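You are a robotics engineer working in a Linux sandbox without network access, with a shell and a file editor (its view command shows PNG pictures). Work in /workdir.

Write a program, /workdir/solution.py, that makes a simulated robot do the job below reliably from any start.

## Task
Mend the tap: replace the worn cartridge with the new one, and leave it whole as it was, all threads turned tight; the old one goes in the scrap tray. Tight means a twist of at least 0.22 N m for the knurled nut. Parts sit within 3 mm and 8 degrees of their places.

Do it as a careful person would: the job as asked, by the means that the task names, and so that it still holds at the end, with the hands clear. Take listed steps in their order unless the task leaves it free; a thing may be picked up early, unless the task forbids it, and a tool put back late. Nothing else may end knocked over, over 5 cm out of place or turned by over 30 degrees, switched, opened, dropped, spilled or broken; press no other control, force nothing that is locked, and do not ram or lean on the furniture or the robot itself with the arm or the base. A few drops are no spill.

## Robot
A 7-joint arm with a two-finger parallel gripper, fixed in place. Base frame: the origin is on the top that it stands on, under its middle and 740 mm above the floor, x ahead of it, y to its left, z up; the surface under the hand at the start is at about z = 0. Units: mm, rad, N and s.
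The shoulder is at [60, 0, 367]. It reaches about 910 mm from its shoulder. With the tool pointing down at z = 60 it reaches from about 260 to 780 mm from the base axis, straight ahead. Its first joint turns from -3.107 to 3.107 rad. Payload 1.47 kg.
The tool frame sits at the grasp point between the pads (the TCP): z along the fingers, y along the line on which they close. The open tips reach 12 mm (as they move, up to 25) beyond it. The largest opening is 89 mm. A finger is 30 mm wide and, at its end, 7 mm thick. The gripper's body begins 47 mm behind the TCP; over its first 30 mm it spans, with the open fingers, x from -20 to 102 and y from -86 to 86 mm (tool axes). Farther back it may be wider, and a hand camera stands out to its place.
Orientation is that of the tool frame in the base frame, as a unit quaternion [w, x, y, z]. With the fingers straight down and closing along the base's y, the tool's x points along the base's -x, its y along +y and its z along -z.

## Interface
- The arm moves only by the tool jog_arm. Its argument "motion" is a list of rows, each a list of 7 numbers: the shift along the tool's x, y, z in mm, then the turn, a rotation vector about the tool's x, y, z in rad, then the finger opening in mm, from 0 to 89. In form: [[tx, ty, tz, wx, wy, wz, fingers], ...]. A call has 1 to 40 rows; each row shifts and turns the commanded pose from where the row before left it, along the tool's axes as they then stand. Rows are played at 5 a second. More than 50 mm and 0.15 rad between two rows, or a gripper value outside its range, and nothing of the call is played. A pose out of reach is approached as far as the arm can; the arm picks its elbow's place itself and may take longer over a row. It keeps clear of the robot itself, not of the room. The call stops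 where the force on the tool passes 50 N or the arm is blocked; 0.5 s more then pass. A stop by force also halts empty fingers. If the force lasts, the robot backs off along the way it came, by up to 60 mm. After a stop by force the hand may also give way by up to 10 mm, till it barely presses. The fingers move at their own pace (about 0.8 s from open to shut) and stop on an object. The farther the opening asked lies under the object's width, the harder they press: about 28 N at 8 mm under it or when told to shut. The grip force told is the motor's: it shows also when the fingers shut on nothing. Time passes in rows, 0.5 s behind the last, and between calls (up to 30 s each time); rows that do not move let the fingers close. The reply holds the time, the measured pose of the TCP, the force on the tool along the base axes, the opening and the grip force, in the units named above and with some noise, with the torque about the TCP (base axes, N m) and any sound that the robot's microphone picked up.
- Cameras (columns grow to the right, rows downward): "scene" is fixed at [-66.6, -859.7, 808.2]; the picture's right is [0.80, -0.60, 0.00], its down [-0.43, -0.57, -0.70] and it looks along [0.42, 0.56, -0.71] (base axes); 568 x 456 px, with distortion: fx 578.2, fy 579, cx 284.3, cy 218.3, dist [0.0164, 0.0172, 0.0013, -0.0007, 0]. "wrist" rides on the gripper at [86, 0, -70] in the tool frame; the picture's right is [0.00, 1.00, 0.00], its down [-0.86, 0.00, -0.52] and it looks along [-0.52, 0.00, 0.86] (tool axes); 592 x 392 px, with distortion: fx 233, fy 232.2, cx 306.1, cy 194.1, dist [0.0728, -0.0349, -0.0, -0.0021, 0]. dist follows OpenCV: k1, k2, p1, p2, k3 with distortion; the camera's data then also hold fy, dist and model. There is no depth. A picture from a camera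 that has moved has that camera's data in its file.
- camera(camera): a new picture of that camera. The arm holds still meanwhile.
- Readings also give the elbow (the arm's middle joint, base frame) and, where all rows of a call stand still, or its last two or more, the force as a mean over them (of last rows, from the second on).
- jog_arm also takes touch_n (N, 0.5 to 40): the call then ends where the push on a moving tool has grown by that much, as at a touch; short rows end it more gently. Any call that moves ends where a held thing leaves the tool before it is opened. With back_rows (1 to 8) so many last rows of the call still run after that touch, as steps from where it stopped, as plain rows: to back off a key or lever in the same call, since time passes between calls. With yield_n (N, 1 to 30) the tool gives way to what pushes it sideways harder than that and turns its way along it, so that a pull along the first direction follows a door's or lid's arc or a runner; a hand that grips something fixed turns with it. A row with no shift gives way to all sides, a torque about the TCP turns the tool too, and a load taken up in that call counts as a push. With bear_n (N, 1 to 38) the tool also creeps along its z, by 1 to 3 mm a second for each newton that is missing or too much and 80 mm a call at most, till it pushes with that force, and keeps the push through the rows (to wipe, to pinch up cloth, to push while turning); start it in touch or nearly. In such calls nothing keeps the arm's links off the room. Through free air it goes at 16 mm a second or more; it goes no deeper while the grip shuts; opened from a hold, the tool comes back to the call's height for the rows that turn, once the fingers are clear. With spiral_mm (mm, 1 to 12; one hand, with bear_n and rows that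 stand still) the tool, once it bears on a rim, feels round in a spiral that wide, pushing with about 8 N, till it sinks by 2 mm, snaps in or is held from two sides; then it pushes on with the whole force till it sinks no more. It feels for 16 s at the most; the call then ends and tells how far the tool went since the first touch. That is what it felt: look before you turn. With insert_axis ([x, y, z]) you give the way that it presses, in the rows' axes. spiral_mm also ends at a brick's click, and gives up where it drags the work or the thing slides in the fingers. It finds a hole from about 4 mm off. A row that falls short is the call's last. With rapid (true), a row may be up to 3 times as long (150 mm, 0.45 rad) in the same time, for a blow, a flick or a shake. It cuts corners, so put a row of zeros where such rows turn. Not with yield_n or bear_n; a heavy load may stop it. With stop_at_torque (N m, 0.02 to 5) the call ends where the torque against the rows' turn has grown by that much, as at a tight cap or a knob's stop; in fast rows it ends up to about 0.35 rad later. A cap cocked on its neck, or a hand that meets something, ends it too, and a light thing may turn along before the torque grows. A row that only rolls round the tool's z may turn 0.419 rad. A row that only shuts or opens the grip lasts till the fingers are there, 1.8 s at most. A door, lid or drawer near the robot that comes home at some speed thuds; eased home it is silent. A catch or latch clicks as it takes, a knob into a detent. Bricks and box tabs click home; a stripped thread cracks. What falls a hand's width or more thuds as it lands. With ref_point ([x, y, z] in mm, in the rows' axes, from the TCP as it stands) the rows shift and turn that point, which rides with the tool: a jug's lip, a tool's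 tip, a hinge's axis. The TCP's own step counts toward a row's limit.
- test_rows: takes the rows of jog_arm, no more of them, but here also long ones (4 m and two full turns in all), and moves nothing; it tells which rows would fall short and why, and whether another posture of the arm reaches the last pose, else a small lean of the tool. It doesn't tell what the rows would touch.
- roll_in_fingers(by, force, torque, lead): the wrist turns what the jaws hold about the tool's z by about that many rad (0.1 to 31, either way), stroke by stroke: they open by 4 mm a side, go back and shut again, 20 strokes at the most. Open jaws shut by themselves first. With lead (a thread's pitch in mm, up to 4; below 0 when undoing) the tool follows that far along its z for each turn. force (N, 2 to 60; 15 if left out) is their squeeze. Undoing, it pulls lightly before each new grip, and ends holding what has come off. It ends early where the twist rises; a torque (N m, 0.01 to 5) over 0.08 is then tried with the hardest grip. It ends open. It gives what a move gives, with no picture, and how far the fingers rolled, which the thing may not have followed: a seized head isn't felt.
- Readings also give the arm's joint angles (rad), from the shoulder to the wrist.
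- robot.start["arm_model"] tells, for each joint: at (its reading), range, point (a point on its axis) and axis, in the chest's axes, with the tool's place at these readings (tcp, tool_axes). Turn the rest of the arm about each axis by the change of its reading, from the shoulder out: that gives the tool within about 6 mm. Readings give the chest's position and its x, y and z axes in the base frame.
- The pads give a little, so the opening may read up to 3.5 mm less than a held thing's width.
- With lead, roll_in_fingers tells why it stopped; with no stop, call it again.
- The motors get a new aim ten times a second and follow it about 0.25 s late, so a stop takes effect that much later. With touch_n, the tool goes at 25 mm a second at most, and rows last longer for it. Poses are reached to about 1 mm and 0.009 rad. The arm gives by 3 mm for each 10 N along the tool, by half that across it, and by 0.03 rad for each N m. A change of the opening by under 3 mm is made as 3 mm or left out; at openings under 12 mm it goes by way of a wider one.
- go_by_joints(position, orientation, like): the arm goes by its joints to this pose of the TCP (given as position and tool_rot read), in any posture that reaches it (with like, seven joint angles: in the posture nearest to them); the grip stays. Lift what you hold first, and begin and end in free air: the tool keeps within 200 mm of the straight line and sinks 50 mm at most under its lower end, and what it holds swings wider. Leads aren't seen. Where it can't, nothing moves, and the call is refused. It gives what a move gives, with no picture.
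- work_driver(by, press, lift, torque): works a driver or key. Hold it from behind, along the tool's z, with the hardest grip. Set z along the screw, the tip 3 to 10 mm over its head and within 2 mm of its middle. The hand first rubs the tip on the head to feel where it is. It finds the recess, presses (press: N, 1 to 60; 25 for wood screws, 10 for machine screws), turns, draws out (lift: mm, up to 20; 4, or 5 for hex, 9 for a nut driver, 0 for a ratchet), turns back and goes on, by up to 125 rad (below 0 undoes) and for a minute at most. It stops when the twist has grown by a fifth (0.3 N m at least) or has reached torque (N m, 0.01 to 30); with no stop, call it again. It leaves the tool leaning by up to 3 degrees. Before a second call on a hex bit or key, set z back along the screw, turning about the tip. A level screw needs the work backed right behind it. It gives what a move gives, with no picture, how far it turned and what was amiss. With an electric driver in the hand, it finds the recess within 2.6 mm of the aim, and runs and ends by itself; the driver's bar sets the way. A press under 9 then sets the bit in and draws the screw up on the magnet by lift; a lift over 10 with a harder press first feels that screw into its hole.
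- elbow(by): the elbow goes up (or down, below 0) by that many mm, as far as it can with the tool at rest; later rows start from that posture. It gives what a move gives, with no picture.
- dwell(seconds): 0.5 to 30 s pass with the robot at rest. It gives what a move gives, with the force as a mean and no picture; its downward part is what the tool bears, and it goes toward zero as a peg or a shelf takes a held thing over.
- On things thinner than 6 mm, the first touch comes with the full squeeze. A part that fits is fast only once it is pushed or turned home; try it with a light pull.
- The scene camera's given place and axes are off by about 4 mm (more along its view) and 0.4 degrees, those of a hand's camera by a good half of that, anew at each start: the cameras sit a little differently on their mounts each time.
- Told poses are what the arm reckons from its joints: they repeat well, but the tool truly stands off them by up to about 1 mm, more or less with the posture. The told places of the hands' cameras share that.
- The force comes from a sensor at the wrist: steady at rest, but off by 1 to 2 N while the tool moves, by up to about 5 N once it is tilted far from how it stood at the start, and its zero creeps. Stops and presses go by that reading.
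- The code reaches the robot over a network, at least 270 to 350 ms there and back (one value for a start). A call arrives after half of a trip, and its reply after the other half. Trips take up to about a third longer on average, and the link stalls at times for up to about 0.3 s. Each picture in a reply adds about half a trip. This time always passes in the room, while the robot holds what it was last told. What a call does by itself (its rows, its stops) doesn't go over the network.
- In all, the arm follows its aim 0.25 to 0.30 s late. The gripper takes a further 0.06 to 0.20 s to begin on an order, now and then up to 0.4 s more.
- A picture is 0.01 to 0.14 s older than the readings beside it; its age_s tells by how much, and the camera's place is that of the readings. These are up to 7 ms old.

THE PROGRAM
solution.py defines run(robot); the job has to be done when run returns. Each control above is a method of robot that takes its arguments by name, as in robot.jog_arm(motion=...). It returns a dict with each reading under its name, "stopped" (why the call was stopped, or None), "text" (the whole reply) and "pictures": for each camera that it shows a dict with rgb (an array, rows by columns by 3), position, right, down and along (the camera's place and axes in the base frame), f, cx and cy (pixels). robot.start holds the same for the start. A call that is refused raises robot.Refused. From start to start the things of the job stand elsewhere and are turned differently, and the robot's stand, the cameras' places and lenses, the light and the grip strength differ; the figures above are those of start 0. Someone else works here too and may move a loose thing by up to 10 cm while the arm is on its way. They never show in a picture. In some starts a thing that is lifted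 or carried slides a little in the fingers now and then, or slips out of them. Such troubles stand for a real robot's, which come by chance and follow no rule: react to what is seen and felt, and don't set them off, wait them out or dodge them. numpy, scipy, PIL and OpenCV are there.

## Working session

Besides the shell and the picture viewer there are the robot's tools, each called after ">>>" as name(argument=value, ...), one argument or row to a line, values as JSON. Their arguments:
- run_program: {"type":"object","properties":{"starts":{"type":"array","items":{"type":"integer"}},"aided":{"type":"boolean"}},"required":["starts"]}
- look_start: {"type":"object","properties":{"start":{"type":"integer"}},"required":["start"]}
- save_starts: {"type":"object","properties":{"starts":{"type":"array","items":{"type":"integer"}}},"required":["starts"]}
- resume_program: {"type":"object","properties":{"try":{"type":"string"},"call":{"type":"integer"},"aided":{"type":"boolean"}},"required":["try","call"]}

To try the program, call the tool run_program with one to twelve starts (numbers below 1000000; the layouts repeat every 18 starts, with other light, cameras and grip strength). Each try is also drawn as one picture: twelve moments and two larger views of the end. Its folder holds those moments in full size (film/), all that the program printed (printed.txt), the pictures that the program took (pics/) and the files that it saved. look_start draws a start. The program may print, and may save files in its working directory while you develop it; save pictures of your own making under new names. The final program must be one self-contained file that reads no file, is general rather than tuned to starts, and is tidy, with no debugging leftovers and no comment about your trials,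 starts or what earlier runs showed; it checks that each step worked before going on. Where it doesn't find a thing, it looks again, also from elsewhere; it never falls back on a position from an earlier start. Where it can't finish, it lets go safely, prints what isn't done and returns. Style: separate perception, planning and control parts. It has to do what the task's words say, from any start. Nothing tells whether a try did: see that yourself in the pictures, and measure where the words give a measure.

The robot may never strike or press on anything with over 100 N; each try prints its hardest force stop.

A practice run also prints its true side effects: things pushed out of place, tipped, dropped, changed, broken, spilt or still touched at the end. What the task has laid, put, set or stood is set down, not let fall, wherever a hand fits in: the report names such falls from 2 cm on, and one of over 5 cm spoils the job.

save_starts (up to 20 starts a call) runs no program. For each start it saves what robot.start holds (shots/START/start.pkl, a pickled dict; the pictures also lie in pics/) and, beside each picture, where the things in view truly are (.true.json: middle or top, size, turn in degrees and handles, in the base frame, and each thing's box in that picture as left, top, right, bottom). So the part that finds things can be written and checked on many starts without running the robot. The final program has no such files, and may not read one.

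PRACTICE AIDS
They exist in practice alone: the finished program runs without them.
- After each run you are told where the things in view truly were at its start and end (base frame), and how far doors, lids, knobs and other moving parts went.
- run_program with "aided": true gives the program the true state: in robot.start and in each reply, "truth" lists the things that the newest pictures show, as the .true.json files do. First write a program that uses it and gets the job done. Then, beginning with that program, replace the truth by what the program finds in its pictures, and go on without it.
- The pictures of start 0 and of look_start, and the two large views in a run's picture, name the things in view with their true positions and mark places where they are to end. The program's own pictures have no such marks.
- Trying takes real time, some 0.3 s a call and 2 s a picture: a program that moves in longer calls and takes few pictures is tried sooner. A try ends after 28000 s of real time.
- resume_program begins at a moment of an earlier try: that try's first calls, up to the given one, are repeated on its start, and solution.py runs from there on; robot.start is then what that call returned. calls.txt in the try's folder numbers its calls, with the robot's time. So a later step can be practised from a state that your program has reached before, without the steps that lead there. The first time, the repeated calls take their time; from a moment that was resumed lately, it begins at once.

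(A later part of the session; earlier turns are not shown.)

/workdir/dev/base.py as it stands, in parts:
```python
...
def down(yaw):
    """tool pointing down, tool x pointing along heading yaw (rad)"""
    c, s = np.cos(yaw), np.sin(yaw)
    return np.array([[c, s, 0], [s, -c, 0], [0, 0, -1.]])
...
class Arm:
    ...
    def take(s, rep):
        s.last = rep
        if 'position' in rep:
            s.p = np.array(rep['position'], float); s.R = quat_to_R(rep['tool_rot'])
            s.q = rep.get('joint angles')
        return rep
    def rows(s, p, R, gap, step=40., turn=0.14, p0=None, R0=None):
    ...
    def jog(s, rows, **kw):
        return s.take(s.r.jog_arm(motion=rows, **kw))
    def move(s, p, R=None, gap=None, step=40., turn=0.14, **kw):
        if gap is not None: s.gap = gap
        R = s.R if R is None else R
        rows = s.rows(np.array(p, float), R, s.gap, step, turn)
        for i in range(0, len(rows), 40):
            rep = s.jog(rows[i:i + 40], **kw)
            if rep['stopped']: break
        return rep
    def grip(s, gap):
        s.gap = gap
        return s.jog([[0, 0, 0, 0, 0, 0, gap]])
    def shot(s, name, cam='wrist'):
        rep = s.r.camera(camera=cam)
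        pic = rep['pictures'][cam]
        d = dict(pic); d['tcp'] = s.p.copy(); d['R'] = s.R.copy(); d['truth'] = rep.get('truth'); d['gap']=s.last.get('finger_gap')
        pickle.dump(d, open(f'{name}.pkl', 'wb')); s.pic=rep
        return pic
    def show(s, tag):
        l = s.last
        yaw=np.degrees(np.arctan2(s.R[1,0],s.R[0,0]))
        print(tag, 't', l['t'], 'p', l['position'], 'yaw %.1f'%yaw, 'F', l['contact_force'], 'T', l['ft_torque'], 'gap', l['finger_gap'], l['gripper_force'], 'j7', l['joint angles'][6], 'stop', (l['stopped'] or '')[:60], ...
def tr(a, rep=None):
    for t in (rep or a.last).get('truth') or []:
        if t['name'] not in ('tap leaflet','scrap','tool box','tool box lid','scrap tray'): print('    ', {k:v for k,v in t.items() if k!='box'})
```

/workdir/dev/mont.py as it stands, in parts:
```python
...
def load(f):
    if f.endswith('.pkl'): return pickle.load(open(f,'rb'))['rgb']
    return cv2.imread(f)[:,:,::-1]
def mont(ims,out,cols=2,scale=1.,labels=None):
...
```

View /tmp/a.png

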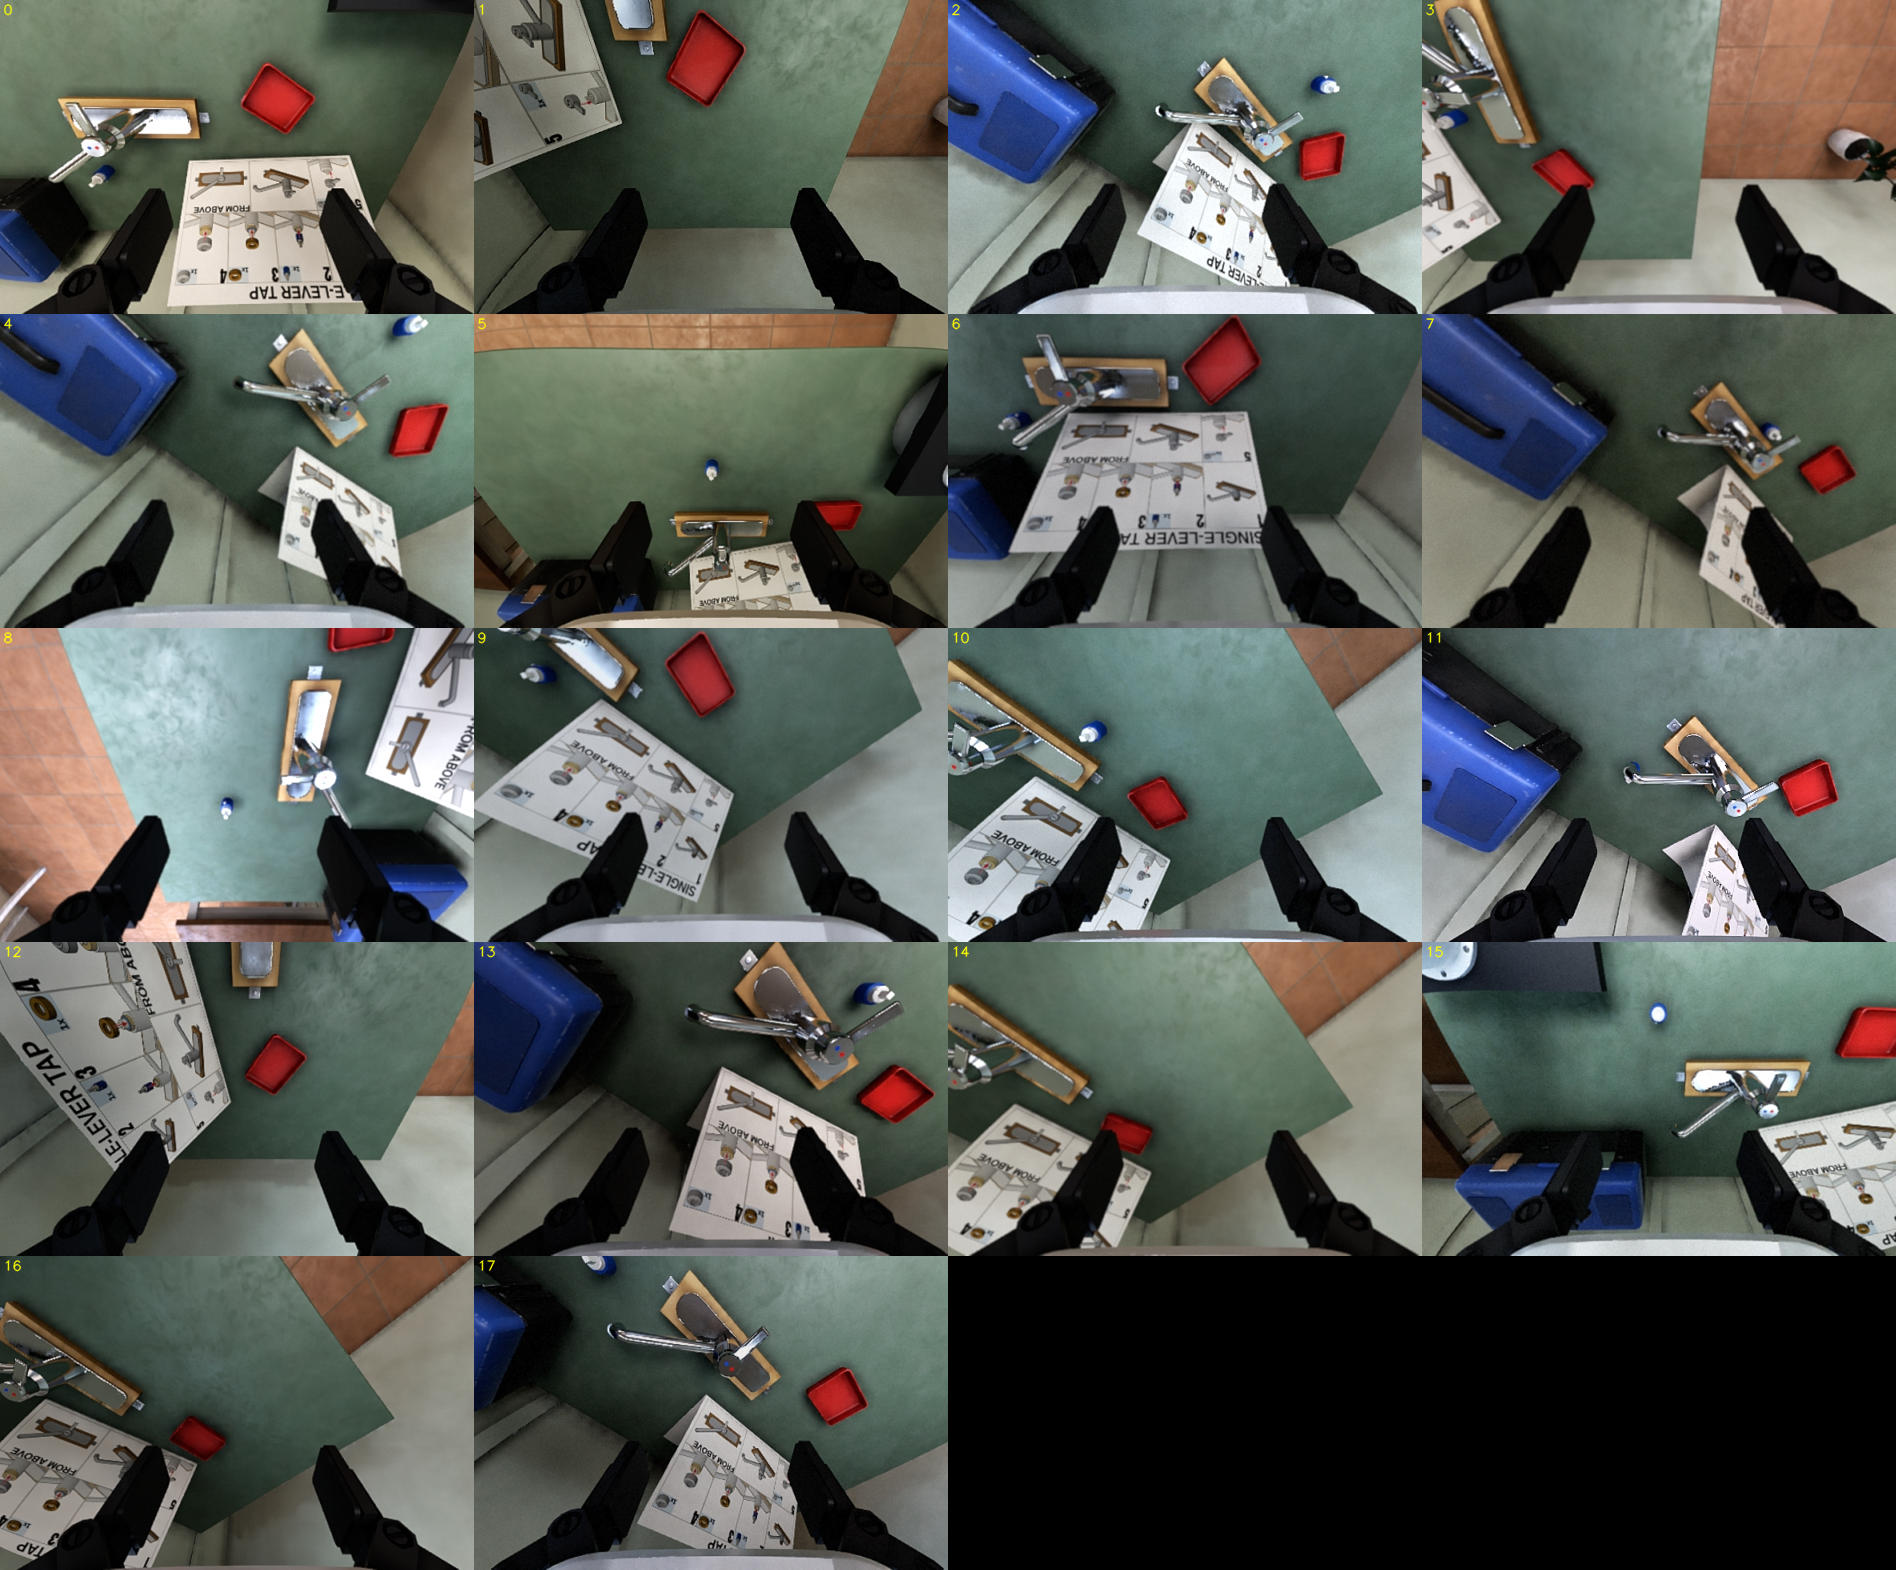

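```bash
cd /workdir && cat > dev/geo.py <<'EOF'
import numpy as np, cv2, pickle, json
from scipy.spatial.transform import Rotation as Rot
from scipy.optimize import least_squares
class Cam:
    def __init__(s, pic, delta=None):
        s.rgb=pic['rgb']; s.pic=pic
        A=np.column_stack([pic['right'],pic['down'],pic['along']]).astype(float)
        u,_,vt=np.linalg.svd(A); A=u@vt
        s.o=np.array(pic['position'],float); s.A=A
        if delta is not None:
            s.o=s.o+A@delta[:3]; s.A=A@Rot.from_rotvec(delta[3:]).as_matrix()
        s.K=np.array([[pic['f'],0,pic['cx']],[0,pic.get('fy',pic['f']),pic['cy']],[0,0,1.]]); s.d=np.array(pic.get('dist',[0]*5),float)
    def proj(s,P):
        P=np.asarray(P,float); q=(P-s.o)@s.A; x=q[...,0]/q[...,2]; y=q[...,1]/q[...,2]; r=x*x+y*y; k1,k2,p1,p2,k3=s.d
        g=1+r*(k1+r*(k2+r*k3))
        return np.stack([s.K[0,0]*(x*g+2*p1*x*y+p2*(r+2*x*x))+s.K[0,2], s.K[1,1]*(y*g+p1*(r+2*y*y)+2*p2*x*y)+s.K[1,2]],-1)
    def ray(s,uv):
        n=cv2.undistortPoints(np.asarray(uv,float).reshape(-1,1,2),s.K,s.d).reshape(-1,2)
        return np.c_[n,np.ones(len(n))]@s.A.T
    def hit(s,uv,z):
        r=s.ray(uv); return s.o+r*((z-s.o[2])/r[:,2:3])
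def L(f): return pickle.load(open(f,'rb'))
def circ(c,r,z,n=72):
    a=np.linspace(0,2*np.pi,n); return np.c_[c[0]+r*np.cos(a),c[1]+r*np.sin(a),np.full(n,z)]
def draw(cam,curves,crop=None,scale=4,col=(255,0,255)):
    im=cam.rgb; x0,y0,x1,y1=crop or (0,0,im.shape[1],im.shape[0])
    x0=max(0,x0);y0=max(0,y0)
    im=cv2.resize(np.ascontiguousarray(im[y0:y1,x0:x1]),None,fx=scale,fy=scale,interpolation=cv2.INTER_CUBIC)
    for c in curves:
        p=(cam.proj(c)-[x0,y0]+0.5)*scale-0.5
        cv2.polylines(im,[np.round(p*16).astype(np.int32)],False,col,1,cv2.LINE_AA,4)
    return im
def ortho(cam,c,half,z,res):
    xs=np.arange(-half[0],half[0],res); ys=np.arange(half[1],-half[1],-res)
    X,Y=np.meshgrid(xs+c[0],ys+c[1]); uv=cam.proj(np.stack([X,Y,np.full_like(X,z)],-1)).astype(np.float32)
    return cv2.remap(cam.rgb,uv[...,0],uv[...,1],cv2.INTER_CUBIC)
EOF
cat > /tmp/c.py <<'EOF'
import sys; sys.path.insert(0,'dev')
from geo import *; from mont import mont
def dots(im,uv0):
    f=im.astype(float); out=[]
    for ch,u in zip((2,0),uv0):
        s=f[...,ch]-(f.sum(2)-f[...,ch])/2
        yy,xx=np.mgrid[:s.shape[0],:s.shape[1]]
        m=(np.hypot(xx-u[0],yy-u[1])<14)
        k=np.argmax(s*m); y,x=np.unravel_index(k,s.shape)
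        m=(np.hypot(xx-x,yy-y)<12); w=np.clip(s/s[y,x]-0.3,0,0.4)*m
        out.append([(w*xx).sum()/w.sum(),(w*yy).sum()/w.sum()])
    return np.array(out)
fs=['runs/002_start0/%s.pkl'%n for n in ('top0','top1','top2','side0')]+['runs/003_start0/h0.pkl']
P=np.array([[325,-506,154],[325,-494,154.]])
obs=[]
for f in fs:
    p=L(f); obs.append((p,dots(p['rgb'],Cam(p).proj(P)))); print(obs[-1][1].round(1).ravel(),Cam(p).proj(P).round(1).ravel())
def res(x):
    P=np.array([[x[6],x[7]-x[8],x[9]],[x[6],x[7]+x[8],x[9]]])
    return np.r_[np.concatenate([(Cam(p,x[:6]).proj(P)-o).ravel()/0.2 for p,o in obs]),x[:3]/3,x[3:6]/0.005,(x[9]-154)/.5]
r=least_squares(res,[0,0,0,0,0,0,325,-500,6,154]); print(r.x.round(4),(r.fun*.2).round(2))
d=r.x[:6]; np.save('/tmp/d0.npy',d)
c=np.array([325,-500.])
def box(l,w,z): 
    k=np.array([[w,l],[w,-l],[-w,-l],[-w,l],[w,l]])+c
    pts=np.concatenate([np.linspace(k[i],k[i+1],20) for i in range(4)]); return np.c_[pts,np.full(len(pts),z)]
# triangulate board corners by hand
ims=[draw(Cam(L(f),d),[box(145,42,20),box(145,42,0),circ(c,20,154)],None,1.6) for f in (fs[0],fs[2],'runs/002_start0/side1.pkl','runs/002_start0/cart1.pkl')]
mont(ims,'/tmp/a.png',2)
EOF
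python3 /tmp/c.py
```

```text
[298.3 168.4 312.7 168.4] [298.8 170.9 313.1 170.8]
[298.5 213.9 318.3 213.8] [298.6 217.  318.1 216.9]
[294.8 237.7 318.  237.7] [294.7 240.8 317.5 240.9]
[310.9 242.2 311.1 224.8] [308.2 245.6 308.4 228.6]
[291.  278.3 319.2 278.3] [290.4 279.3 317.9 279.3]
[-1.244600e+00  4.953600e+00  6.471000e+00  1.350000e-02  7.000000e-03
  2.900000e-03  3.258354e+02 -5.002828e+02  5.770000e+00  1.540556e+02] [-0.01 -0.23 -0.17 -0.33  0.26  0.15  0.08  0.08  0.13  0.42  0.14  0.37
 -0.05  0.11  0.04 -0.09 -0.22 -0.15 -0.15 -0.38 -0.08  0.33  0.43  0.54
  0.28  0.12  0.02]
```

View /tmp/a.png

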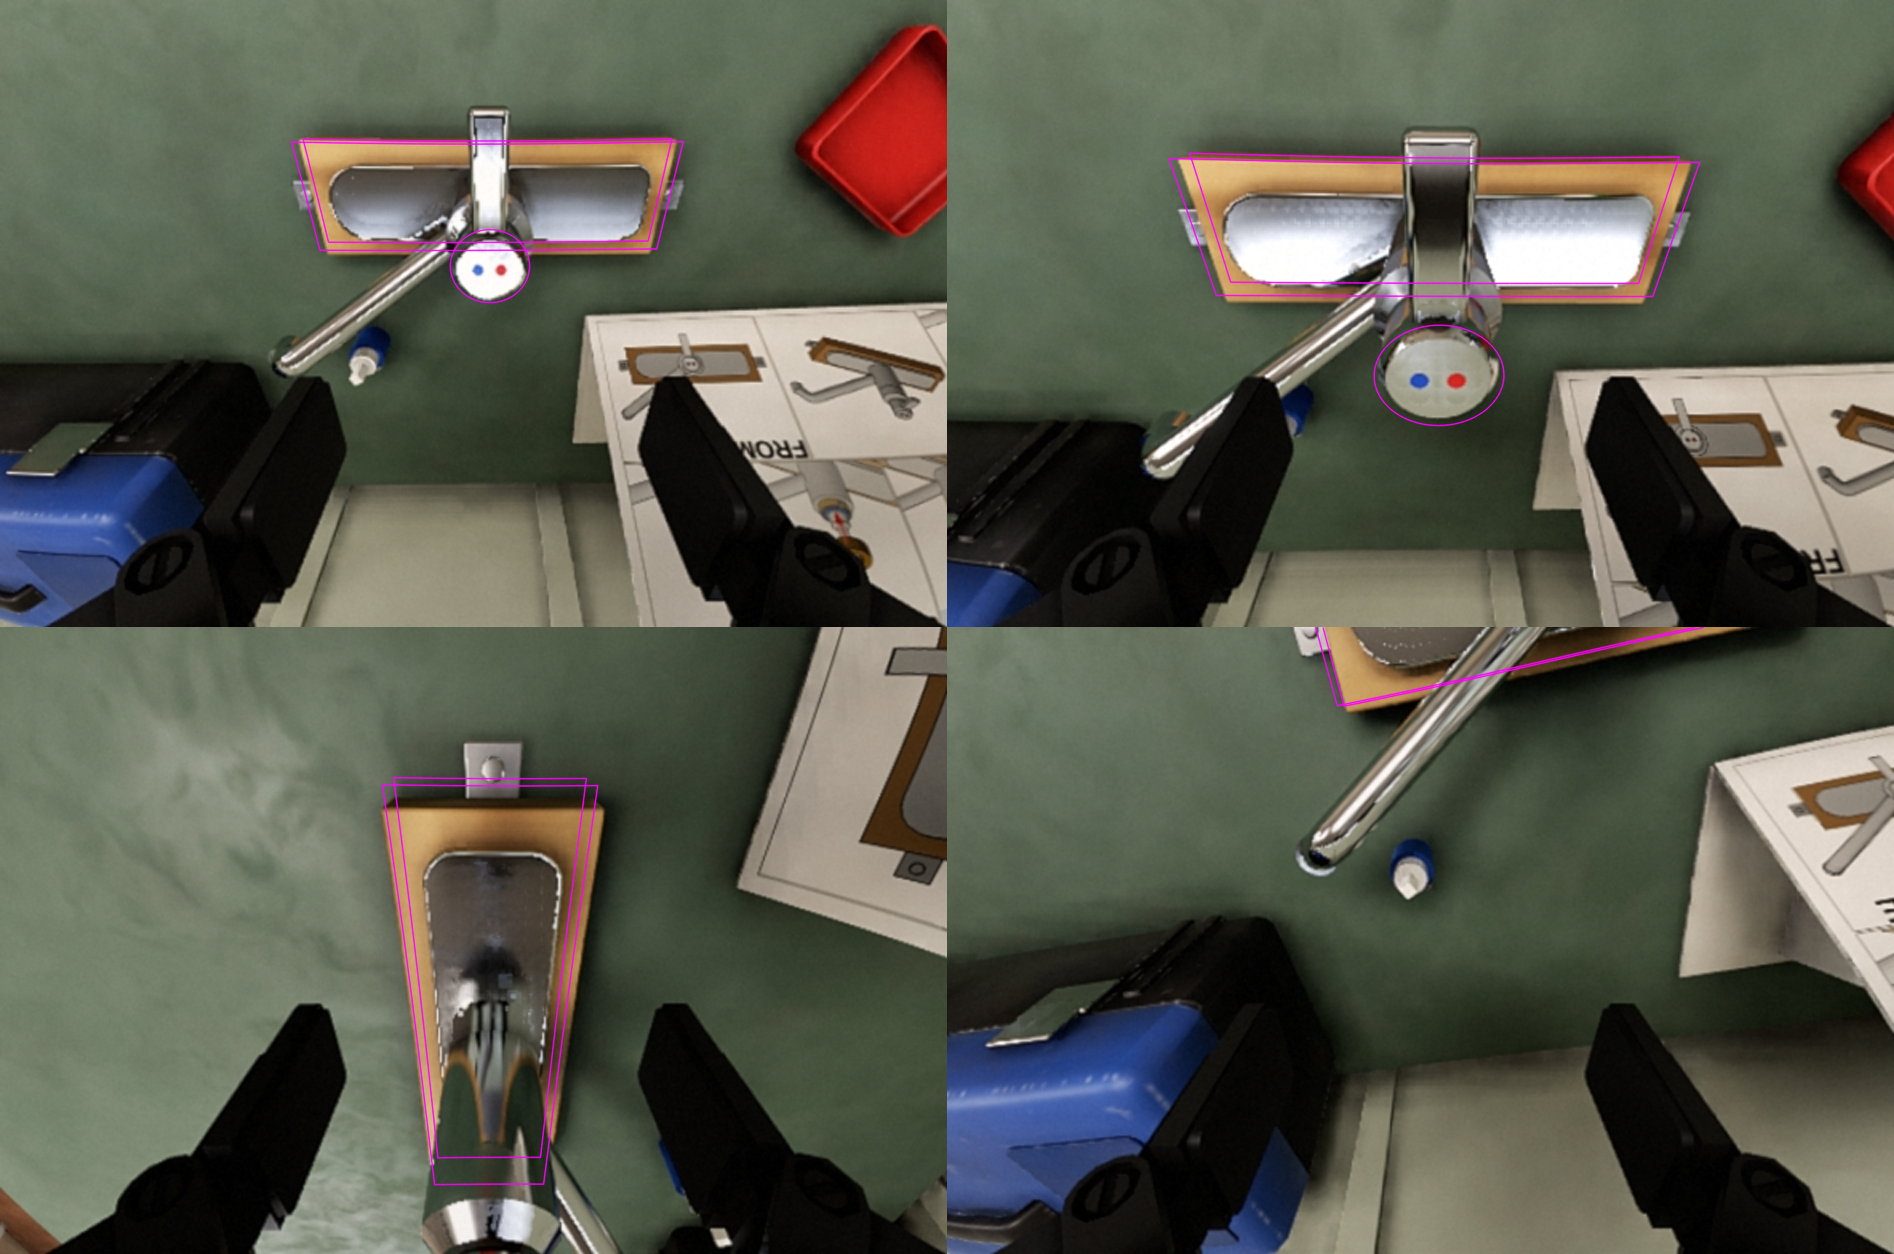

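```bash
cd /workdir && cat > dev/e6.py <<'EOF'
def run(robot):
    a = Arm(robot)
    T = {t['name']: t for t in robot.start['truth']}
    c = np.array(T['dome cover']['centre']); phi=np.radians(T['dome cover']['yaw']-90)
    f=np.array([np.cos(phi),np.sin(phi),0]); s=np.array([-f[1],f[0],0]); Z=np.array([0,0,1.]); c[2]=0
    k=0
    def at(df,ds,z,dy):
        nonlocal k
        a.move(c+df*f+ds*s+z*Z,down(phi+dy)); a.take(robot.dwell(seconds=0.5)); a.show('v'); a.shot('v%02d'%k); k+=1
    a.move(c+330*Z+40*f,down(phi))
    for v in [(40,0,330,0),(-60,0,300,0),(0,90,260,0),(0,-90,260,0),(0,0,240,0.8),(0,0,240,1.6),(0,0,185,1.6),(0,0,185,0.8),(0,0,185,0),(-40,0,185,0),(0,0,185,-0.7),(40,0,185,-0.7),(0,0,240,-0.7),(60,0,185,0),(0,0,240,0)]: at(*v)
    # hand seen by the scene camera
    sc=robot.start['pictures']['scene']; al=np.array(sc['along']); h=np.arctan2(al[1],al[0])
    p=c+130*f+200*Z
    a.move(p,down(phi))
    for i,y in enumerate((h+np.pi,h+np.pi/2)):
        for g in (89,45):
            a.move(p,down(y),gap=g); a.grip(g); a.shot(f'hand{i}_{g}','scene')
EOF
cat dev/base.py dev/e6.py > solution.py
```

```text
(no output)
```

>>> run_program(
  starts=[0,8],
  aided=true,
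)

```text
start 0: the program ran to its end; ended at 76 s after 59 calls; force stops 0; side effects: none; picture: runs/007_start0/film.png
truly, at the start (base frame, mm): new cartridge middle [476.0, -621.0, 33.0], turned 119.0 degrees; dome cover middle [325.0, -500.0, 104.0], turned -90.0 degrees; tap handle middle [298.0, -500.0, 138.0], turned -90.0 degrees; scrap top [282.0, -183.0, 4.0], turned -122.0 degrees; scrap tray middle [282.0, -183.0, 13.0], turned -122.0 degrees; tap leaflet middle [532.0, -188.0, 133.0], turned -88.0 degrees
truly, at the end (base frame, mm): new cartridge middle [476.0, -621.0, 33.0], turned 119.0 degrees; dome cover middle [325.0, -500.0, 104.0], turned -90.0 degrees; tap handle middle [298.0, -500.0, 138.0], turned -90.0 degrees; scrap top [282.0, -183.0, 4.0], turned -122.0 degrees; scrap tray middle [282.0, -183.0, 13.0], turned -122.0 degrees
v t 4.8 p [285.5, -499.3, 330.5] yaw 180.0 F [-0.1, 0.0, 0.0] T [-0.01, -0.01, -0.01] gap 88.7 0.0 j7 1.984 stop  
v t 8.2 p [385.2, -500.2, 299.9] yaw 180.0 F [0.2, -0.2, 0.0] T [0.02, 0.03, 0.0] gap 88.7 0.0 j7 2.155 stop  
v t 12.5 p [325.0, -589.6, 260.1] yaw 180.0 F [-0.2, 0.0, -0.5] T [-0.01, -0.02, 0.0] gap 88.7 0.0 j7 1.984 stop  
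v t 17.1 p [324.4, -410.7, 259.8] yaw 180.0 F [-0.1, 0.4, -0.3] T [-0.06, 0.0, -0.01] gap 88.7 0.0 j7 2.14 stop  
v t 21.2 p [325.3, -500.5, 239.8] yaw -134.3 F [-0.1, -0.2, -0.2] T [0.03, 0.0, -0.01] gap 88.7 0.1 j7 1.286 stop  
v t 25.3 p [324.9, -499.6, 239.6] yaw -88.3 F [0.2, 0.1, -0.1] T [-0.02, 0.03, 0.0] gap 88.7 0.1 j7 0.527 stop  
v t 28.8 p [325.0, -499.7, 185.2] yaw -88.3 F [-0.5, 0.0, 0.0] T [-0.01, -0.08, 0.0] gap 88.7 0.0 j7 0.529 stop  
v t 32.8 p [325.0, -500.0, 185.0] yaw -133.9 F [-0.3, 0.0, -0.1] T [0.0, -0.05, -0.01] gap 88.7 0.2 j7 1.269 stop  
v t 36.8 p [325.3, -499.9, 185.1] yaw 179.9 F [0.1, 0.1, -0.1] T [-0.01, 0.01, 0.0] gap 88.7 0.0 j7 2.019 stop  
v t 40.0 p [364.3, -499.7, 185.4] yaw 179.9 F [-0.1, 0.2, -0.1] T [-0.03, -0.02, -0.01] gap 88.7 0.0 j7 2.072 stop  
v t 43.8 p [325.1, -500.4, 185.0] yaw 140.0 F [-0.1, 0.0, -0.1] T [0.0, -0.01, -0.01] gap 88.7 0.0 j7 2.662 stop  
v t 47.1 p [285.4, -500.3, 185.2] yaw 140.0 F [0.2, 0.1, 0.0] T [-0.02, 0.04, -0.01] gap 88.7 0.0 j7 2.594 stop  
v t 50.4 p [324.8, -499.6, 239.4] yaw 140.0 F [-0.2, -0.1, 0.0] T [0.02, -0.03, -0.01] gap 88.7 0.2 j7 2.674 stop  
v t 54.3 p [265.5, -499.9, 185.2] yaw 179.7 F [-0.2, 0.1, 0.0] T [-0.01, -0.03, -0.01] gap 88.7 0.0 j7 1.911 stop  
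v t 57.7 p [324.3, -500.1, 240.4] yaw -179.9 F [-0.2, 0.0, -0.2] T [0.01, -0.04, -0.01] gap 88.7 0.1 j7 2.011 stop

start 8: the program ran to its end; ended at 64 s after 59 calls; force stops 0; side effects: none; picture: runs/007_start8/film.png
truly, at the start (base frame, mm): new cartridge middle [706.0, 92.0, 33.0], turned -73.0 degrees; dome cover middle [550.0, 275.0, 104.0], turned 0.0 degrees; tap handle middle [550.0, 248.0, 138.0], turned 0.0 degrees; scrap top [297.0, 328.0, 4.0], turned 9.0 degrees; scrap tray middle [297.0, 328.0, 13.0], turned 9.0 degrees
truly, at the end (base frame, mm): new cartridge middle [706.0, 92.0, 33.0], turned -73.0 degrees; dome cover middle [550.0, 275.0, 104.0], turned 0.0 degrees; tap handle middle [550.0, 248.0, 138.0], turned 0.0 degrees; scrap top [297.0, 328.0, 4.0], turned 9.0 degrees; scrap tray middle [297.0, 328.0, 13.0], turned 9.0 degrees; tap leaflet middle [404.0, 532.0, 133.0], turned 2.0 degrees
v t 5.1 p [530.1, 209.7, 336.5] yaw -114.0 F [-0.3, 0.0, 0.3] T [0.0, -0.04, -0.01] gap 88.9 0.0 j7 -3.06 stop  
v t 8.0 p [529.5, 210.6, 336.4] yaw -114.0 F [-0.1, 0.2, 0.2] T [-0.02, -0.02, 0.01] gap 88.9 0.1 j7 -3.056 stop  
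v t 10.9 p [529.5, 210.6, 336.4] yaw -114.0 F [-0.1, 0.2, 0.3] T [-0.03, -0.01, 0.0] gap 88.9 0.1 j7 -3.056 stop  
v t 13.8 p [528.3, 211.9, 333.8] yaw -113.5 F [0.0, 0.0, 0.3] T [0.01, 0.0, 0.0] gap 88.9 0.0 j7 -3.06 stop  
v t 16.7 p [528.3, 211.9, 333.8] yaw -113.5 F [0.0, 0.0, 0.1] T [0.02, 0.0, 0.0] gap 88.9 0.1 j7 -3.06 stop  
v t 19.6 p [528.3, 211.9, 333.8] yaw -113.5 F [0.0, 0.1, 0.1] T [0.0, 0.01, 0.0] gap 88.9 0.1 j7 -3.06 stop  
v t 22.5 p [528.3, 211.9, 333.8] yaw -113.5 F [0.0, 0.1, 0.1] T [0.0, 0.0, 0.01] gap 88.9 0.1 j7 -3.06 stop  
v t 25.4 p [527.7, 211.4, 331.4] yaw -113.5 F [-0.1, 0.1, 0.2] T [-0.01, -0.03, 0.01] gap 88.9 0.0 j7 -3.06 stop  
v t 28.3 p [527.6, 211.7, 329.9] yaw -113.5 F [-0.2, -0.1, 0.0] T [0.02, -0.03, 0.0] gap 88.9 0.1 j7 -3.056 stop  
v t 31.2 p [527.3, 212.7, 328.8] yaw -113.5 F [-0.1, 0.0, 0.3] T [0.0, -0.02, 0.0] gap 88.9 0.1 j7 -3.054 stop  
v t 34.7 p [549.9, 274.6, 184.9] yaw -129.9 F [0.1, 0.1, 0.3] T [0.0, 0.0, 0.0] gap 88.9 0.0 j7 -2.775 stop  
v t 37.8 p [549.9, 235.5, 185.1] yaw -130.2 F [-0.1, 0.2, 0.1] T [-0.03, -0.01, 0.01] gap 88.9 0.0 j7 -2.803 stop  
v t 40.9 p [549.1, 274.6, 239.4] yaw -130.2 F [-0.1, 0.0, 0.1] T [0.0, -0.03, -0.01] gap 88.9 0.1 j7 -2.768 stop  
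v t 44.2 p [549.7, 251.9, 219.0] yaw -114.7 F [0.0, 0.3, 0.3] T [-0.04, 0.01, 0.01] gap 88.9 0.0 j7 -3.056 stop  
v t 47.1 p [549.7, 251.9, 219.0] yaw -114.7 F [-0.1, 0.4, 0.3] T [-0.06, -0.01, 0.01] gap 88.9 0.1 j7 -3.056 stop
```

```bash
cd /workdir && cat > /tmp/c.py <<'EOF'
import sys,glob; sys.path.insert(0,'dev')
from geo import *; from mont import mont
from scipy.ndimage import map_coordinates, gaussian_filter1d
def dots(im,uv0):
    f=im.astype(float); out=[]
    for ch,u in zip((2,0),uv0):
        s=f[...,ch]-(f.sum(2)-f[...,ch])/2
        yy,xx=np.mgrid[:s.shape[0],:s.shape[1]]
        m=(np.hypot(xx-u[0],yy-u[1])<10)
        k=np.argmax(s*m); y,x=np.unravel_index(k,s.shape)
        if s[y,x]<30: return None
        m=(np.hypot(xx-x,yy-y)<10); w=np.clip(s/s[y,x]-0.3,0,0.4)*m
        out.append([(w*xx).sum()/w.sum(),(w*yy).sum()/w.sum()])
    return np.array(out)
pics=[L(f) for f in sorted(glob.glob('runs/007_start0/v*.pkl'))]
P0=np.array([[325,-506,154],[325,-494,154.]])
D=[dots(p['rgb'],Cam(p).proj(P0)) for p in pics]
t=np.linspace(-.9,.9,24)
def board(x):
    cx,cy,yaw,l,w,h=x['bx'],x['by'],x['yaw'],x['l'],x['w'],x['h']
    k=np.r_[np.c_[np.full(24,w),t*l],np.c_[np.full(24,-w),t*l],np.c_[t[::2]*w,np.full(12,l)],np.c_[t[::2]*w,np.full(12,-l)]]
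    n=np.r_[np.tile([1,0],(24,1)),np.tile([-1,0],(24,1)),np.tile([0,1],(12,1)),np.tile([0,-1],(12,1))]
    R=np.array([[np.cos(yaw),-np.sin(yaw)],[np.sin(yaw),np.cos(yaw)]])
    return np.c_[k@R.T+[cx,cy],np.full(len(k),h)],np.c_[n@R.T,np.zeros(len(n))]
def cam(p,x):
    c=Cam(p,np.array([x[k] for k in 'tx ty tz rx ry rz'.split()])); c.K=c.K.copy(); c.K[0,0]*=1+x['f']; c.K[1,1]*=1+x['f']; c.K[0,2]+=x['u'];c.K[1,2]+=x['v']; return c
def edges(c,P,N,rng):
    uv=c.proj(P); T=np.cross(N,[0,0,1]); tt=c.proj(P+T)-uv; n=np.c_[tt[:,1],-tt[:,0]]; n/=np.linalg.norm(n,axis=1)[:,None]
    n*=np.sign(((c.proj(P+N)-uv)*n).sum(1))[:,None]
    s=np.arange(-rng-2,rng+2.01,.25); q=uv[:,None]+s[None,:,None]*n[:,None]
    im=c.rgb.astype(float); pr=np.stack([map_coordinates(im[...,k],[q[...,1],q[...,0]],order=1,cval=np.nan) for k in range(3)],-1)
    g=-gaussian_filter1d(pr[...,0],2,axis=1,order=1)*4; g[:,:8]=0; g[:,-8:]=0; g=np.nan_to_num(g)
    k=g.argmax(1).clip(8,len(s)-9); i=np.arange(len(k)); off=s[k]+.25*.5*(g[i,k-1]-g[i,k+1])/(g[i,k-1]-2*g[i,k]+g[i,k+1]-1e-9)
    ins=pr[i,k-8]; ok=(g[i,k]>12)&(ins[:,0]>1.15*ins[:,1])&(ins[:,1]>1.2*ins[:,2])&(abs(off)<rng-.3)
    return uv+off[:,None]*n,n,ok
base=dict(tx=0,ty=0,tz=0,rx=0,ry=0,rz=0,f=0,u=0,v=0,bx=325,by=-500,yaw=0,l=140,w=45,h=18,dx=325,dy=-500,dz=154,sep=6)
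def fit(free):
    x=dict(base)
    for rng in (6,4,2.5,2):
        E=[edges(cam(p,x),*board(x),rng) for p in pics]
        def res(v,split=False):
            y=dict(x); y.update(zip(free,v)); P,_=board(y); Q=np.array([[y['dx'],y['dy']-y['sep'],y['dz']],[y['dx'],y['dy']+y['sep'],y['dz']]]); r=[];r2=[]
            for p,(o,n,ok),d in zip(pics,E,D):
                c=cam(p,y); r.append((((c.proj(P)-o)*n).sum(1))[ok])
                if d is not None: r2.append((c.proj(Q)-d).ravel())
            return (r,r2) if split else np.r_[np.concatenate(r),3*np.concatenate(r2)]
        r=least_squares(res,[x[k] for k in free],loss='soft_l1',f_scale=.4,x_scale='jac'); x.update(zip(free,r.x))
    a,b=res(r.x,True)
    print({k:round(float(x[k]),4) for k in free},'\n  edge mad',np.median(abs(np.concatenate(a))).round(3),'dots rms',np.concatenate(b).std().round(3),r.cost)
    return x,a,b
F='tx ty tz rx ry rz bx by yaw l w h dx dy sep'.split()
x,a,b=fit(F); 
for i in b: print(i.round(2),end='')
print()
fit(F+['dz']); x2,a,b=fit(F+['f','u','v','dz'])
for i in b: print(i.round(2),end='')
np.save('/tmp/d0.npy',np.array([x[k] for k in 'tx ty tz rx ry rz'.split()]))
EOF
python3 /tmp/c.py
```

```text
{'tx': -1.2686, 'ty': 2.6328, 'tz': 1.8239, 'rx': 0.0006, 'ry': 0.0045, 'rz': 0.0007, 'bx': 325.6384, 'by': -500.832, 'yaw': -0.0001, 'l': 139.6218, 'w': 44.7942, 'h': 24.462, 'dx': 325.7575, 'dy': -500.6414, 'sep': 5.9922} 
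  edge mad 0.189 dots rms 0.187 37.85424275246472
[ 0.18 -0.06 -0.1   0.04][0.03 0.07 0.07 0.06][-0.21  0.38 -0.29  0.45][0.03 0.32 0.07 0.5 ][0.27 0.03 0.28 0.01][0.18 0.33 0.17 0.35][ 0.03 -0.03  0.01  0.01][ 0.07 -0.25 -0.04 -0.2 ][-0.03 -0.08 -0.04 -0.06][-0.1  -0.13  0.02 -0.03][-0.13  0.03 -0.05 -0.02][-0.02 -0.37 -0.11 -0.27][0.33 0.23 0.42 0.17][0.13 0.17 0.04 0.14][-0.08  0.25 -0.03  0.21]
{'tx': -1.2672, 'ty': 2.2479, 'tz': 2.4587, 'rx': 0.0006, 'ry': 0.0045, 'rz': 0.0007, 'bx': 325.6392, 'by': -500.8329, 'yaw': -0.0001, 'l': 139.6231, 'w': 44.7946, 'h': 23.7186, 'dx': 325.7578, 'dy': -500.6408, 'sep': 5.9924, 'dz': 153.2578} 
  edge mad 0.189 dots rms 0.187 37.855451999845904
{'tx': -1.3023, 'ty': 1.981, 'tz': 2.2233, 'rx': 0.0065, 'ry': 0.0029, 'rz': 0.0006, 'bx': 325.7333, 'by': -500.9392, 'yaw': -0.0003, 'l': 139.6801, 'w': 44.8645, 'h': 23.9536, 'dx': 325.7586, 'dy': -500.6542, 'sep': 5.988, 'f': 0.0025, 'u': -0.4396, 'v': -1.8705, 'dz': 153.2473} 
  edge mad 0.155 dots rms 0.166 29.707146611487122
[ 0.15 -0.36 -0.13 -0.27][0.06 0.13 0.05 0.11][-0.09  0.2  -0.14  0.27][0.08 0.15 0.08 0.33][ 0.26 -0.14  0.27 -0.16][0.18 0.17 0.16 0.17][ 0.04 -0.04  0.01  0.02][ 0.06 -0.24 -0.04 -0.17][-0.05 -0.05 -0.04 -0.03][-0.08 -0.05 -0.    0.05][-0.14  0.07 -0.06  0.02][ 0.08 -0.18  0.02 -0.11][0.32 0.07 0.41 0.02][0.08 0.46 0.04 0.45][-0.1   0.08 -0.05  0.04]
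```

```bash
cd /workdir && cat > /tmp/c.py <<'EOF'
import sys,glob; sys.path.insert(0,'dev')
from geo import *; from mont import mont
ims=[]
for f in ('hand0_89','hand0_45','hand1_89','hand1_45'):
    p=L(f'runs/007_start0/{f}.pkl'); c=Cam(p); R=p['R']; t=p['tcp']
    # rectify into the tool's y-z or x-z plane
    ax=1 if f[4]=='0' else 0
    u=np.arange(-125,125,.55); w=np.arange(-270,40,.55); U,W=np.meshgrid(u,w)
    P=t+U[...,None]*R[:,ax]+W[...,None]*R[:,2]; uv=c.proj(P).astype(np.float32)
    im=cv2.remap(p['rgb'],uv[...,0],uv[...,1],cv2.INTER_CUBIC); im=(255*(im/255.)**.6).astype(np.uint8)
    for k in range(-120,125,20): x=int((k+125)/.55); im[:,x]=im[:,x]*.6+np.array([100,0,100]); cv2.putText(im,str(k),(x-12,im.shape[0]-4),0,.33,(255,255,0))
    for k in range(-260,40,20): y=int((k+270)/.55); im[y]=im[y]*.6+np.array([100,0,100]); cv2.putText(im,str(k),(0,y+4),0,.33,(255,255,0))
    ims.append(im)
mont(ims,'/tmp/a.png',4)
d=np.load('/tmp/d0.npy'); c0=np.array([325.75,-500.65])
# spout, rectified in its vertical plane, from the scene camera and from above
sc=L('shots/0/start.pkl')['pictures']['scene']
ims=[]
c=Cam(L('runs/007_start0/v02.pkl'),d)
for cam,ang in ((Cam(sc),-60),(Cam(L('runs/007_start0/v05.pkl'),d),-60),(Cam(L('runs/007_start0/v12.pkl'),d),-60)):
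    e=np.array([np.cos(np.radians(ang)),np.sin(np.radians(ang)),0])
    u=np.arange(-40,260,.5); w=np.arange(170,-10,-.5); U,W=np.meshgrid(u,w)
    P=np.r_[c0,0]+U[...,None]*e+W[...,None]*np.array([0,0,1]); uv=cam.proj(P).astype(np.float32)
    im=cv2.remap(cam.rgb,uv[...,0],uv[...,1],cv2.INTER_CUBIC)
    for k in range(-40,260,20): x=int((k+40)/.5); im[:,x]=im[:,x]*.6+np.array([100,0,100]); cv2.putText(im,str(k),(x-12,im.shape[0]-4),0,.33,(255,255,0))
    for k in range(0,170,20): y=int((170-k)/.5); im[y]=im[y]*.6+np.array([100,0,100]); cv2.putText(im,str(k),(0,y+4),0,.33,(255,255,0))
    ims.append(im)
mont(ims,'/tmp/b.png',3)
EOF
python3 /tmp/c.py
```

```text
(no output)
```

View /tmp/a.png

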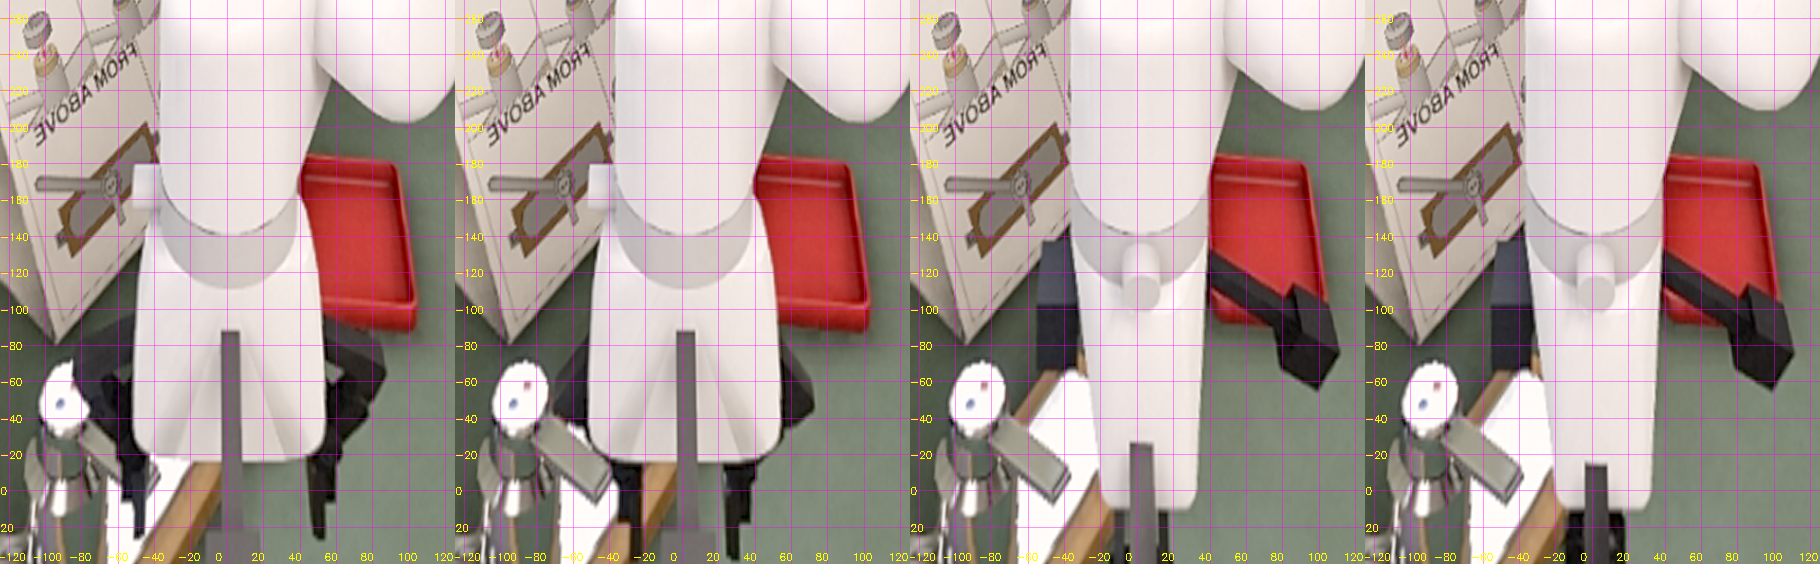

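View /tmp/b.png

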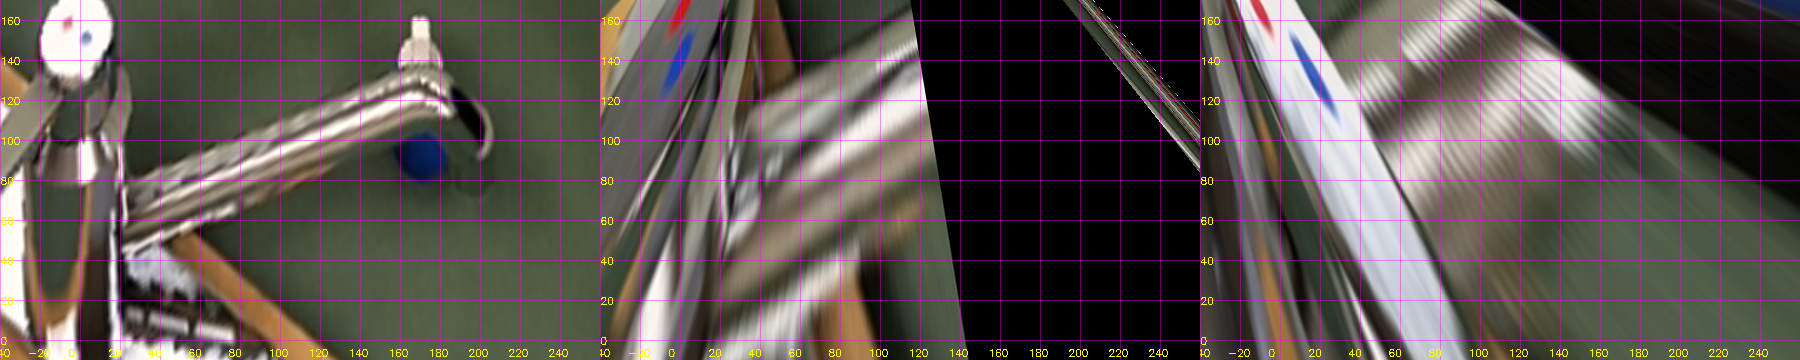

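```bash
cd /workdir && cat >> dev/base.py <<'EOF'
def fine(a,p,R,tol=0.35):
    p=np.array(p,float)
    for k in range(5):
        a.jog(a.rows(p,R,a.gap)+[[0,0,0,0,0,0,a.gap]])
        if np.linalg.norm((a.p-p)[:2])<tol and abs(a.p[2]-p[2])<1.5: break
EOF
cat > dev/e7.py <<'EOF'
def run(robot):
    a = Arm(robot); a.gap=60
    c = np.array([325.,-500,0]); D=down(np.pi)
    a.move([282,-183,200],D); fine(a,[282.4,-183.5,66],D); a.grip(14); a.show('grip')
    a.move([282,-183,200],D); a.move([c[0],c[1],200],D); a.shot('held'); tr(a,a.pic)
    for dx,dy,dw in [(0,0,0),(1,0,0),(2,0,0),(3,0,0),(-1,0,0),(-2,0,0),(0,1,0),(0,2,0),(0,-1,0),(0,-2,0),(0,0,3),(0,0,6),(0,0,-3),(0,0,-6),(0,0,10)]:
        R=down(np.pi+np.radians(dw))
        fine(a,[c[0]+.4+dx,c[1]-.4+dy,168],R); p=a.p.copy()
        a.jog([[0,0,1.5,0,0,0,14]]*28,touch_n=6); a.show('ins %s %s %s from %s'%(dx,dy,dw,p[:2]))
        a.jog([[0,0,-(168-a.p[2])/4,0,0,0,14]]*4)
    a.shot('held2'); tr(a,a.pic)
    fine(a,[c[0]+.4,c[1]-.4,168],D)
    a.jog([[0,0,1.5,0,0,0,14]]*28,touch_n=6); a.show('ins'); a.grip(50); a.move([c[0],c[1],200],D); a.shot('in'); tr(a,a.pic)
EOF
cat dev/base.py dev/e7.py > solution.py
```

```text
(no output)
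```

>>> resume_program(
  try="006_start0",
  call=174,
  aided=true,
)

```text
start 0: the program ran to its end; ended at 556 s after 110 calls; force stops 0; side effects: none; picture: runs/008_start0/film.png
truly, at the start (base frame, mm): new cartridge middle [476.0, -621.0, 33.0], turned 119.0 degrees; dome cover middle [325.0, -500.0, 104.0], turned -90.0 degrees; tap handle middle [298.0, -500.0, 138.0], turned -90.0 degrees; scrap top [282.0, -183.0, 4.0], turned -122.0 degrees; scrap tray middle [282.0, -183.0, 13.0], turned -122.0 degrees; tap leaflet middle [532.0, -188.0, 133.0], turned -88.0 degrees
truly, at the end (base frame, mm): new cartridge middle [476.0, -621.0, 33.0], turned 119.0 degrees; knurled nut middle [199.0, -400.0, 8.0], turned 90.0 degrees; dome cover middle [200.0, -482.0, 14.0], turned -90.0 degrees; tap handle middle [173.0, -580.0, 16.0], turned -90.0 degrees; worn cartridge middle [323.0, -500.0, 105.0], turned -90.0 degrees; scrap top [282.0, -183.0, 4.0], turned -122.0 degrees; scrap tray middle [282.0, -183.0, 13.0], turned -122.0 degrees; tap leaflet middle [532.0, -188.0, 133.0], turned -88.0 degrees
stop stopped in row 7: the force on the tool changed by as much a 
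ins 0 0 6 from [ 325.1 -500.2] t 501.7 p [325.5, -500.4, 140.6] yaw -174.0 F [0.2, 0.0, 0.0] T [0.07, 0.03, 0.01] gap 23.9 23.2 j7 1.593 stop stopped in row 22: the force on the tool changed by as much  
ins 0 0 -3 from [ 325.5 -501.3] t 512.5 p [325.9, -500.9, 162.0] yaw 177.0 F [-0.2, 0.1, -0.8] T [0.02, -0.02, 0.01] gap 23.9 23.1 j7 1.754 stop stopped in row 7: the force on the tool changed by as much a 
ins 0 0 -6 from [ 325.3 -499.7] t 526.3 p [326.5, -500.4, 139.8] yaw 174.0 F [0.7, -0.5, -0.4] T [0.07, -0.06, 0.01] gap 23.9 22.8 j7 1.784 stop stopped in row 23: the force on the tool changed by as much  
ins 0 0 10 from [ 325.5 -499.4] t 540.1 p [326.4, -499.4, 139.7] yaw -170.0 F [1.2, -0.4, -0.4] T [0.05, -0.07, 0.01] gap 23.9 23.3 j7 1.531 stop stopped in row 22: the force on the tool changed by as much  
     {'name': 'new cartridge', 'centre': [476.0, -621.0, 33.0], 'size': [33.0, 36.0, 66.0], 'yaw': 119.0, 'tilt': 0, 'foot_top_z': [0.0, 66.0]}
     {'name': 'knurled nut', 'centre': [199.0, -400.0, 8.0], 'size': [46.0, 46.0, 16.0], 'yaw': 90.0, 'tilt': 0, 'foot_top_z': [0.0, 16.0]}
     {'name': 'dome cover', 'centre': [200.0, -482.0, 14.0], 'size': [53.0, 53.0, 28.0], 'yaw': -90.0, 'tilt': 0, 'foot_top_z': [0.0, 28.0]}
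     {'name': 'tap handle', 'centre': [173.0, -580.0, 16.0], 'size': [40.0, 95.0, 32.0], 'yaw': -90.0, 'tilt': 0, 'foot_top_z': [0.0, 32.0]}
     {'name': 'worn cartridge', 'centre': [323.0, -500.0, 139.0], 'size': [33.0, 36.0, 66.0], 'yaw': -80.0, 'tilt': 1, 'foot_top_z': [106.0, 172.0]}
ins t 552.6 p [325.8, -500.6, 134.4] yaw 179.5 F [0.7, 0.3, -0.1] T [0.01, -0.06, 0.01] gap 23.9 23.5 j7 1.695 stop stopped in row 26: the force on the tool changed by as much  
     {'name': 'new cartridge', 'centre': [476.0, -621.0, 33.0], 'size': [33.0, 36.0, 66.0], 'yaw': 119.0, 'tilt': 0, 'foot_top_z': [0.0, 66.0]}
     {'name': 'knurled nut', 'centre': [199.0, -400.0, 8.0], 'size': [46.0, 46.0, 16.0], 'yaw': 90.0, 'tilt': 0, 'foot_top_z': [0.0, 16.0]}
     {'name': 'dome cover', 'centre': [200.0, -482.0, 14.0], 'size': [53.0, 53.0, 28.0], 'yaw': -90.0, 'tilt': 0, 'foot_top_z': [0.0, 28.0]}
     {'name': 'tap handle', 'centre': [173.0, -580.0, 16.0], 'size': [40.0, 95.0, 32.0], 'yaw': -90.0, 'tilt': 0, 'foot_top_z': [0.0, 32.0]}
     {'name': 'worn cartridge', 'centre': [323.0, -500.0, 105.0], 'size': [33.0, 36.0, 66.0], 'yaw': -90.0, 'tilt': 0, 'foot_top_z': [72.0, 138.0]}
```

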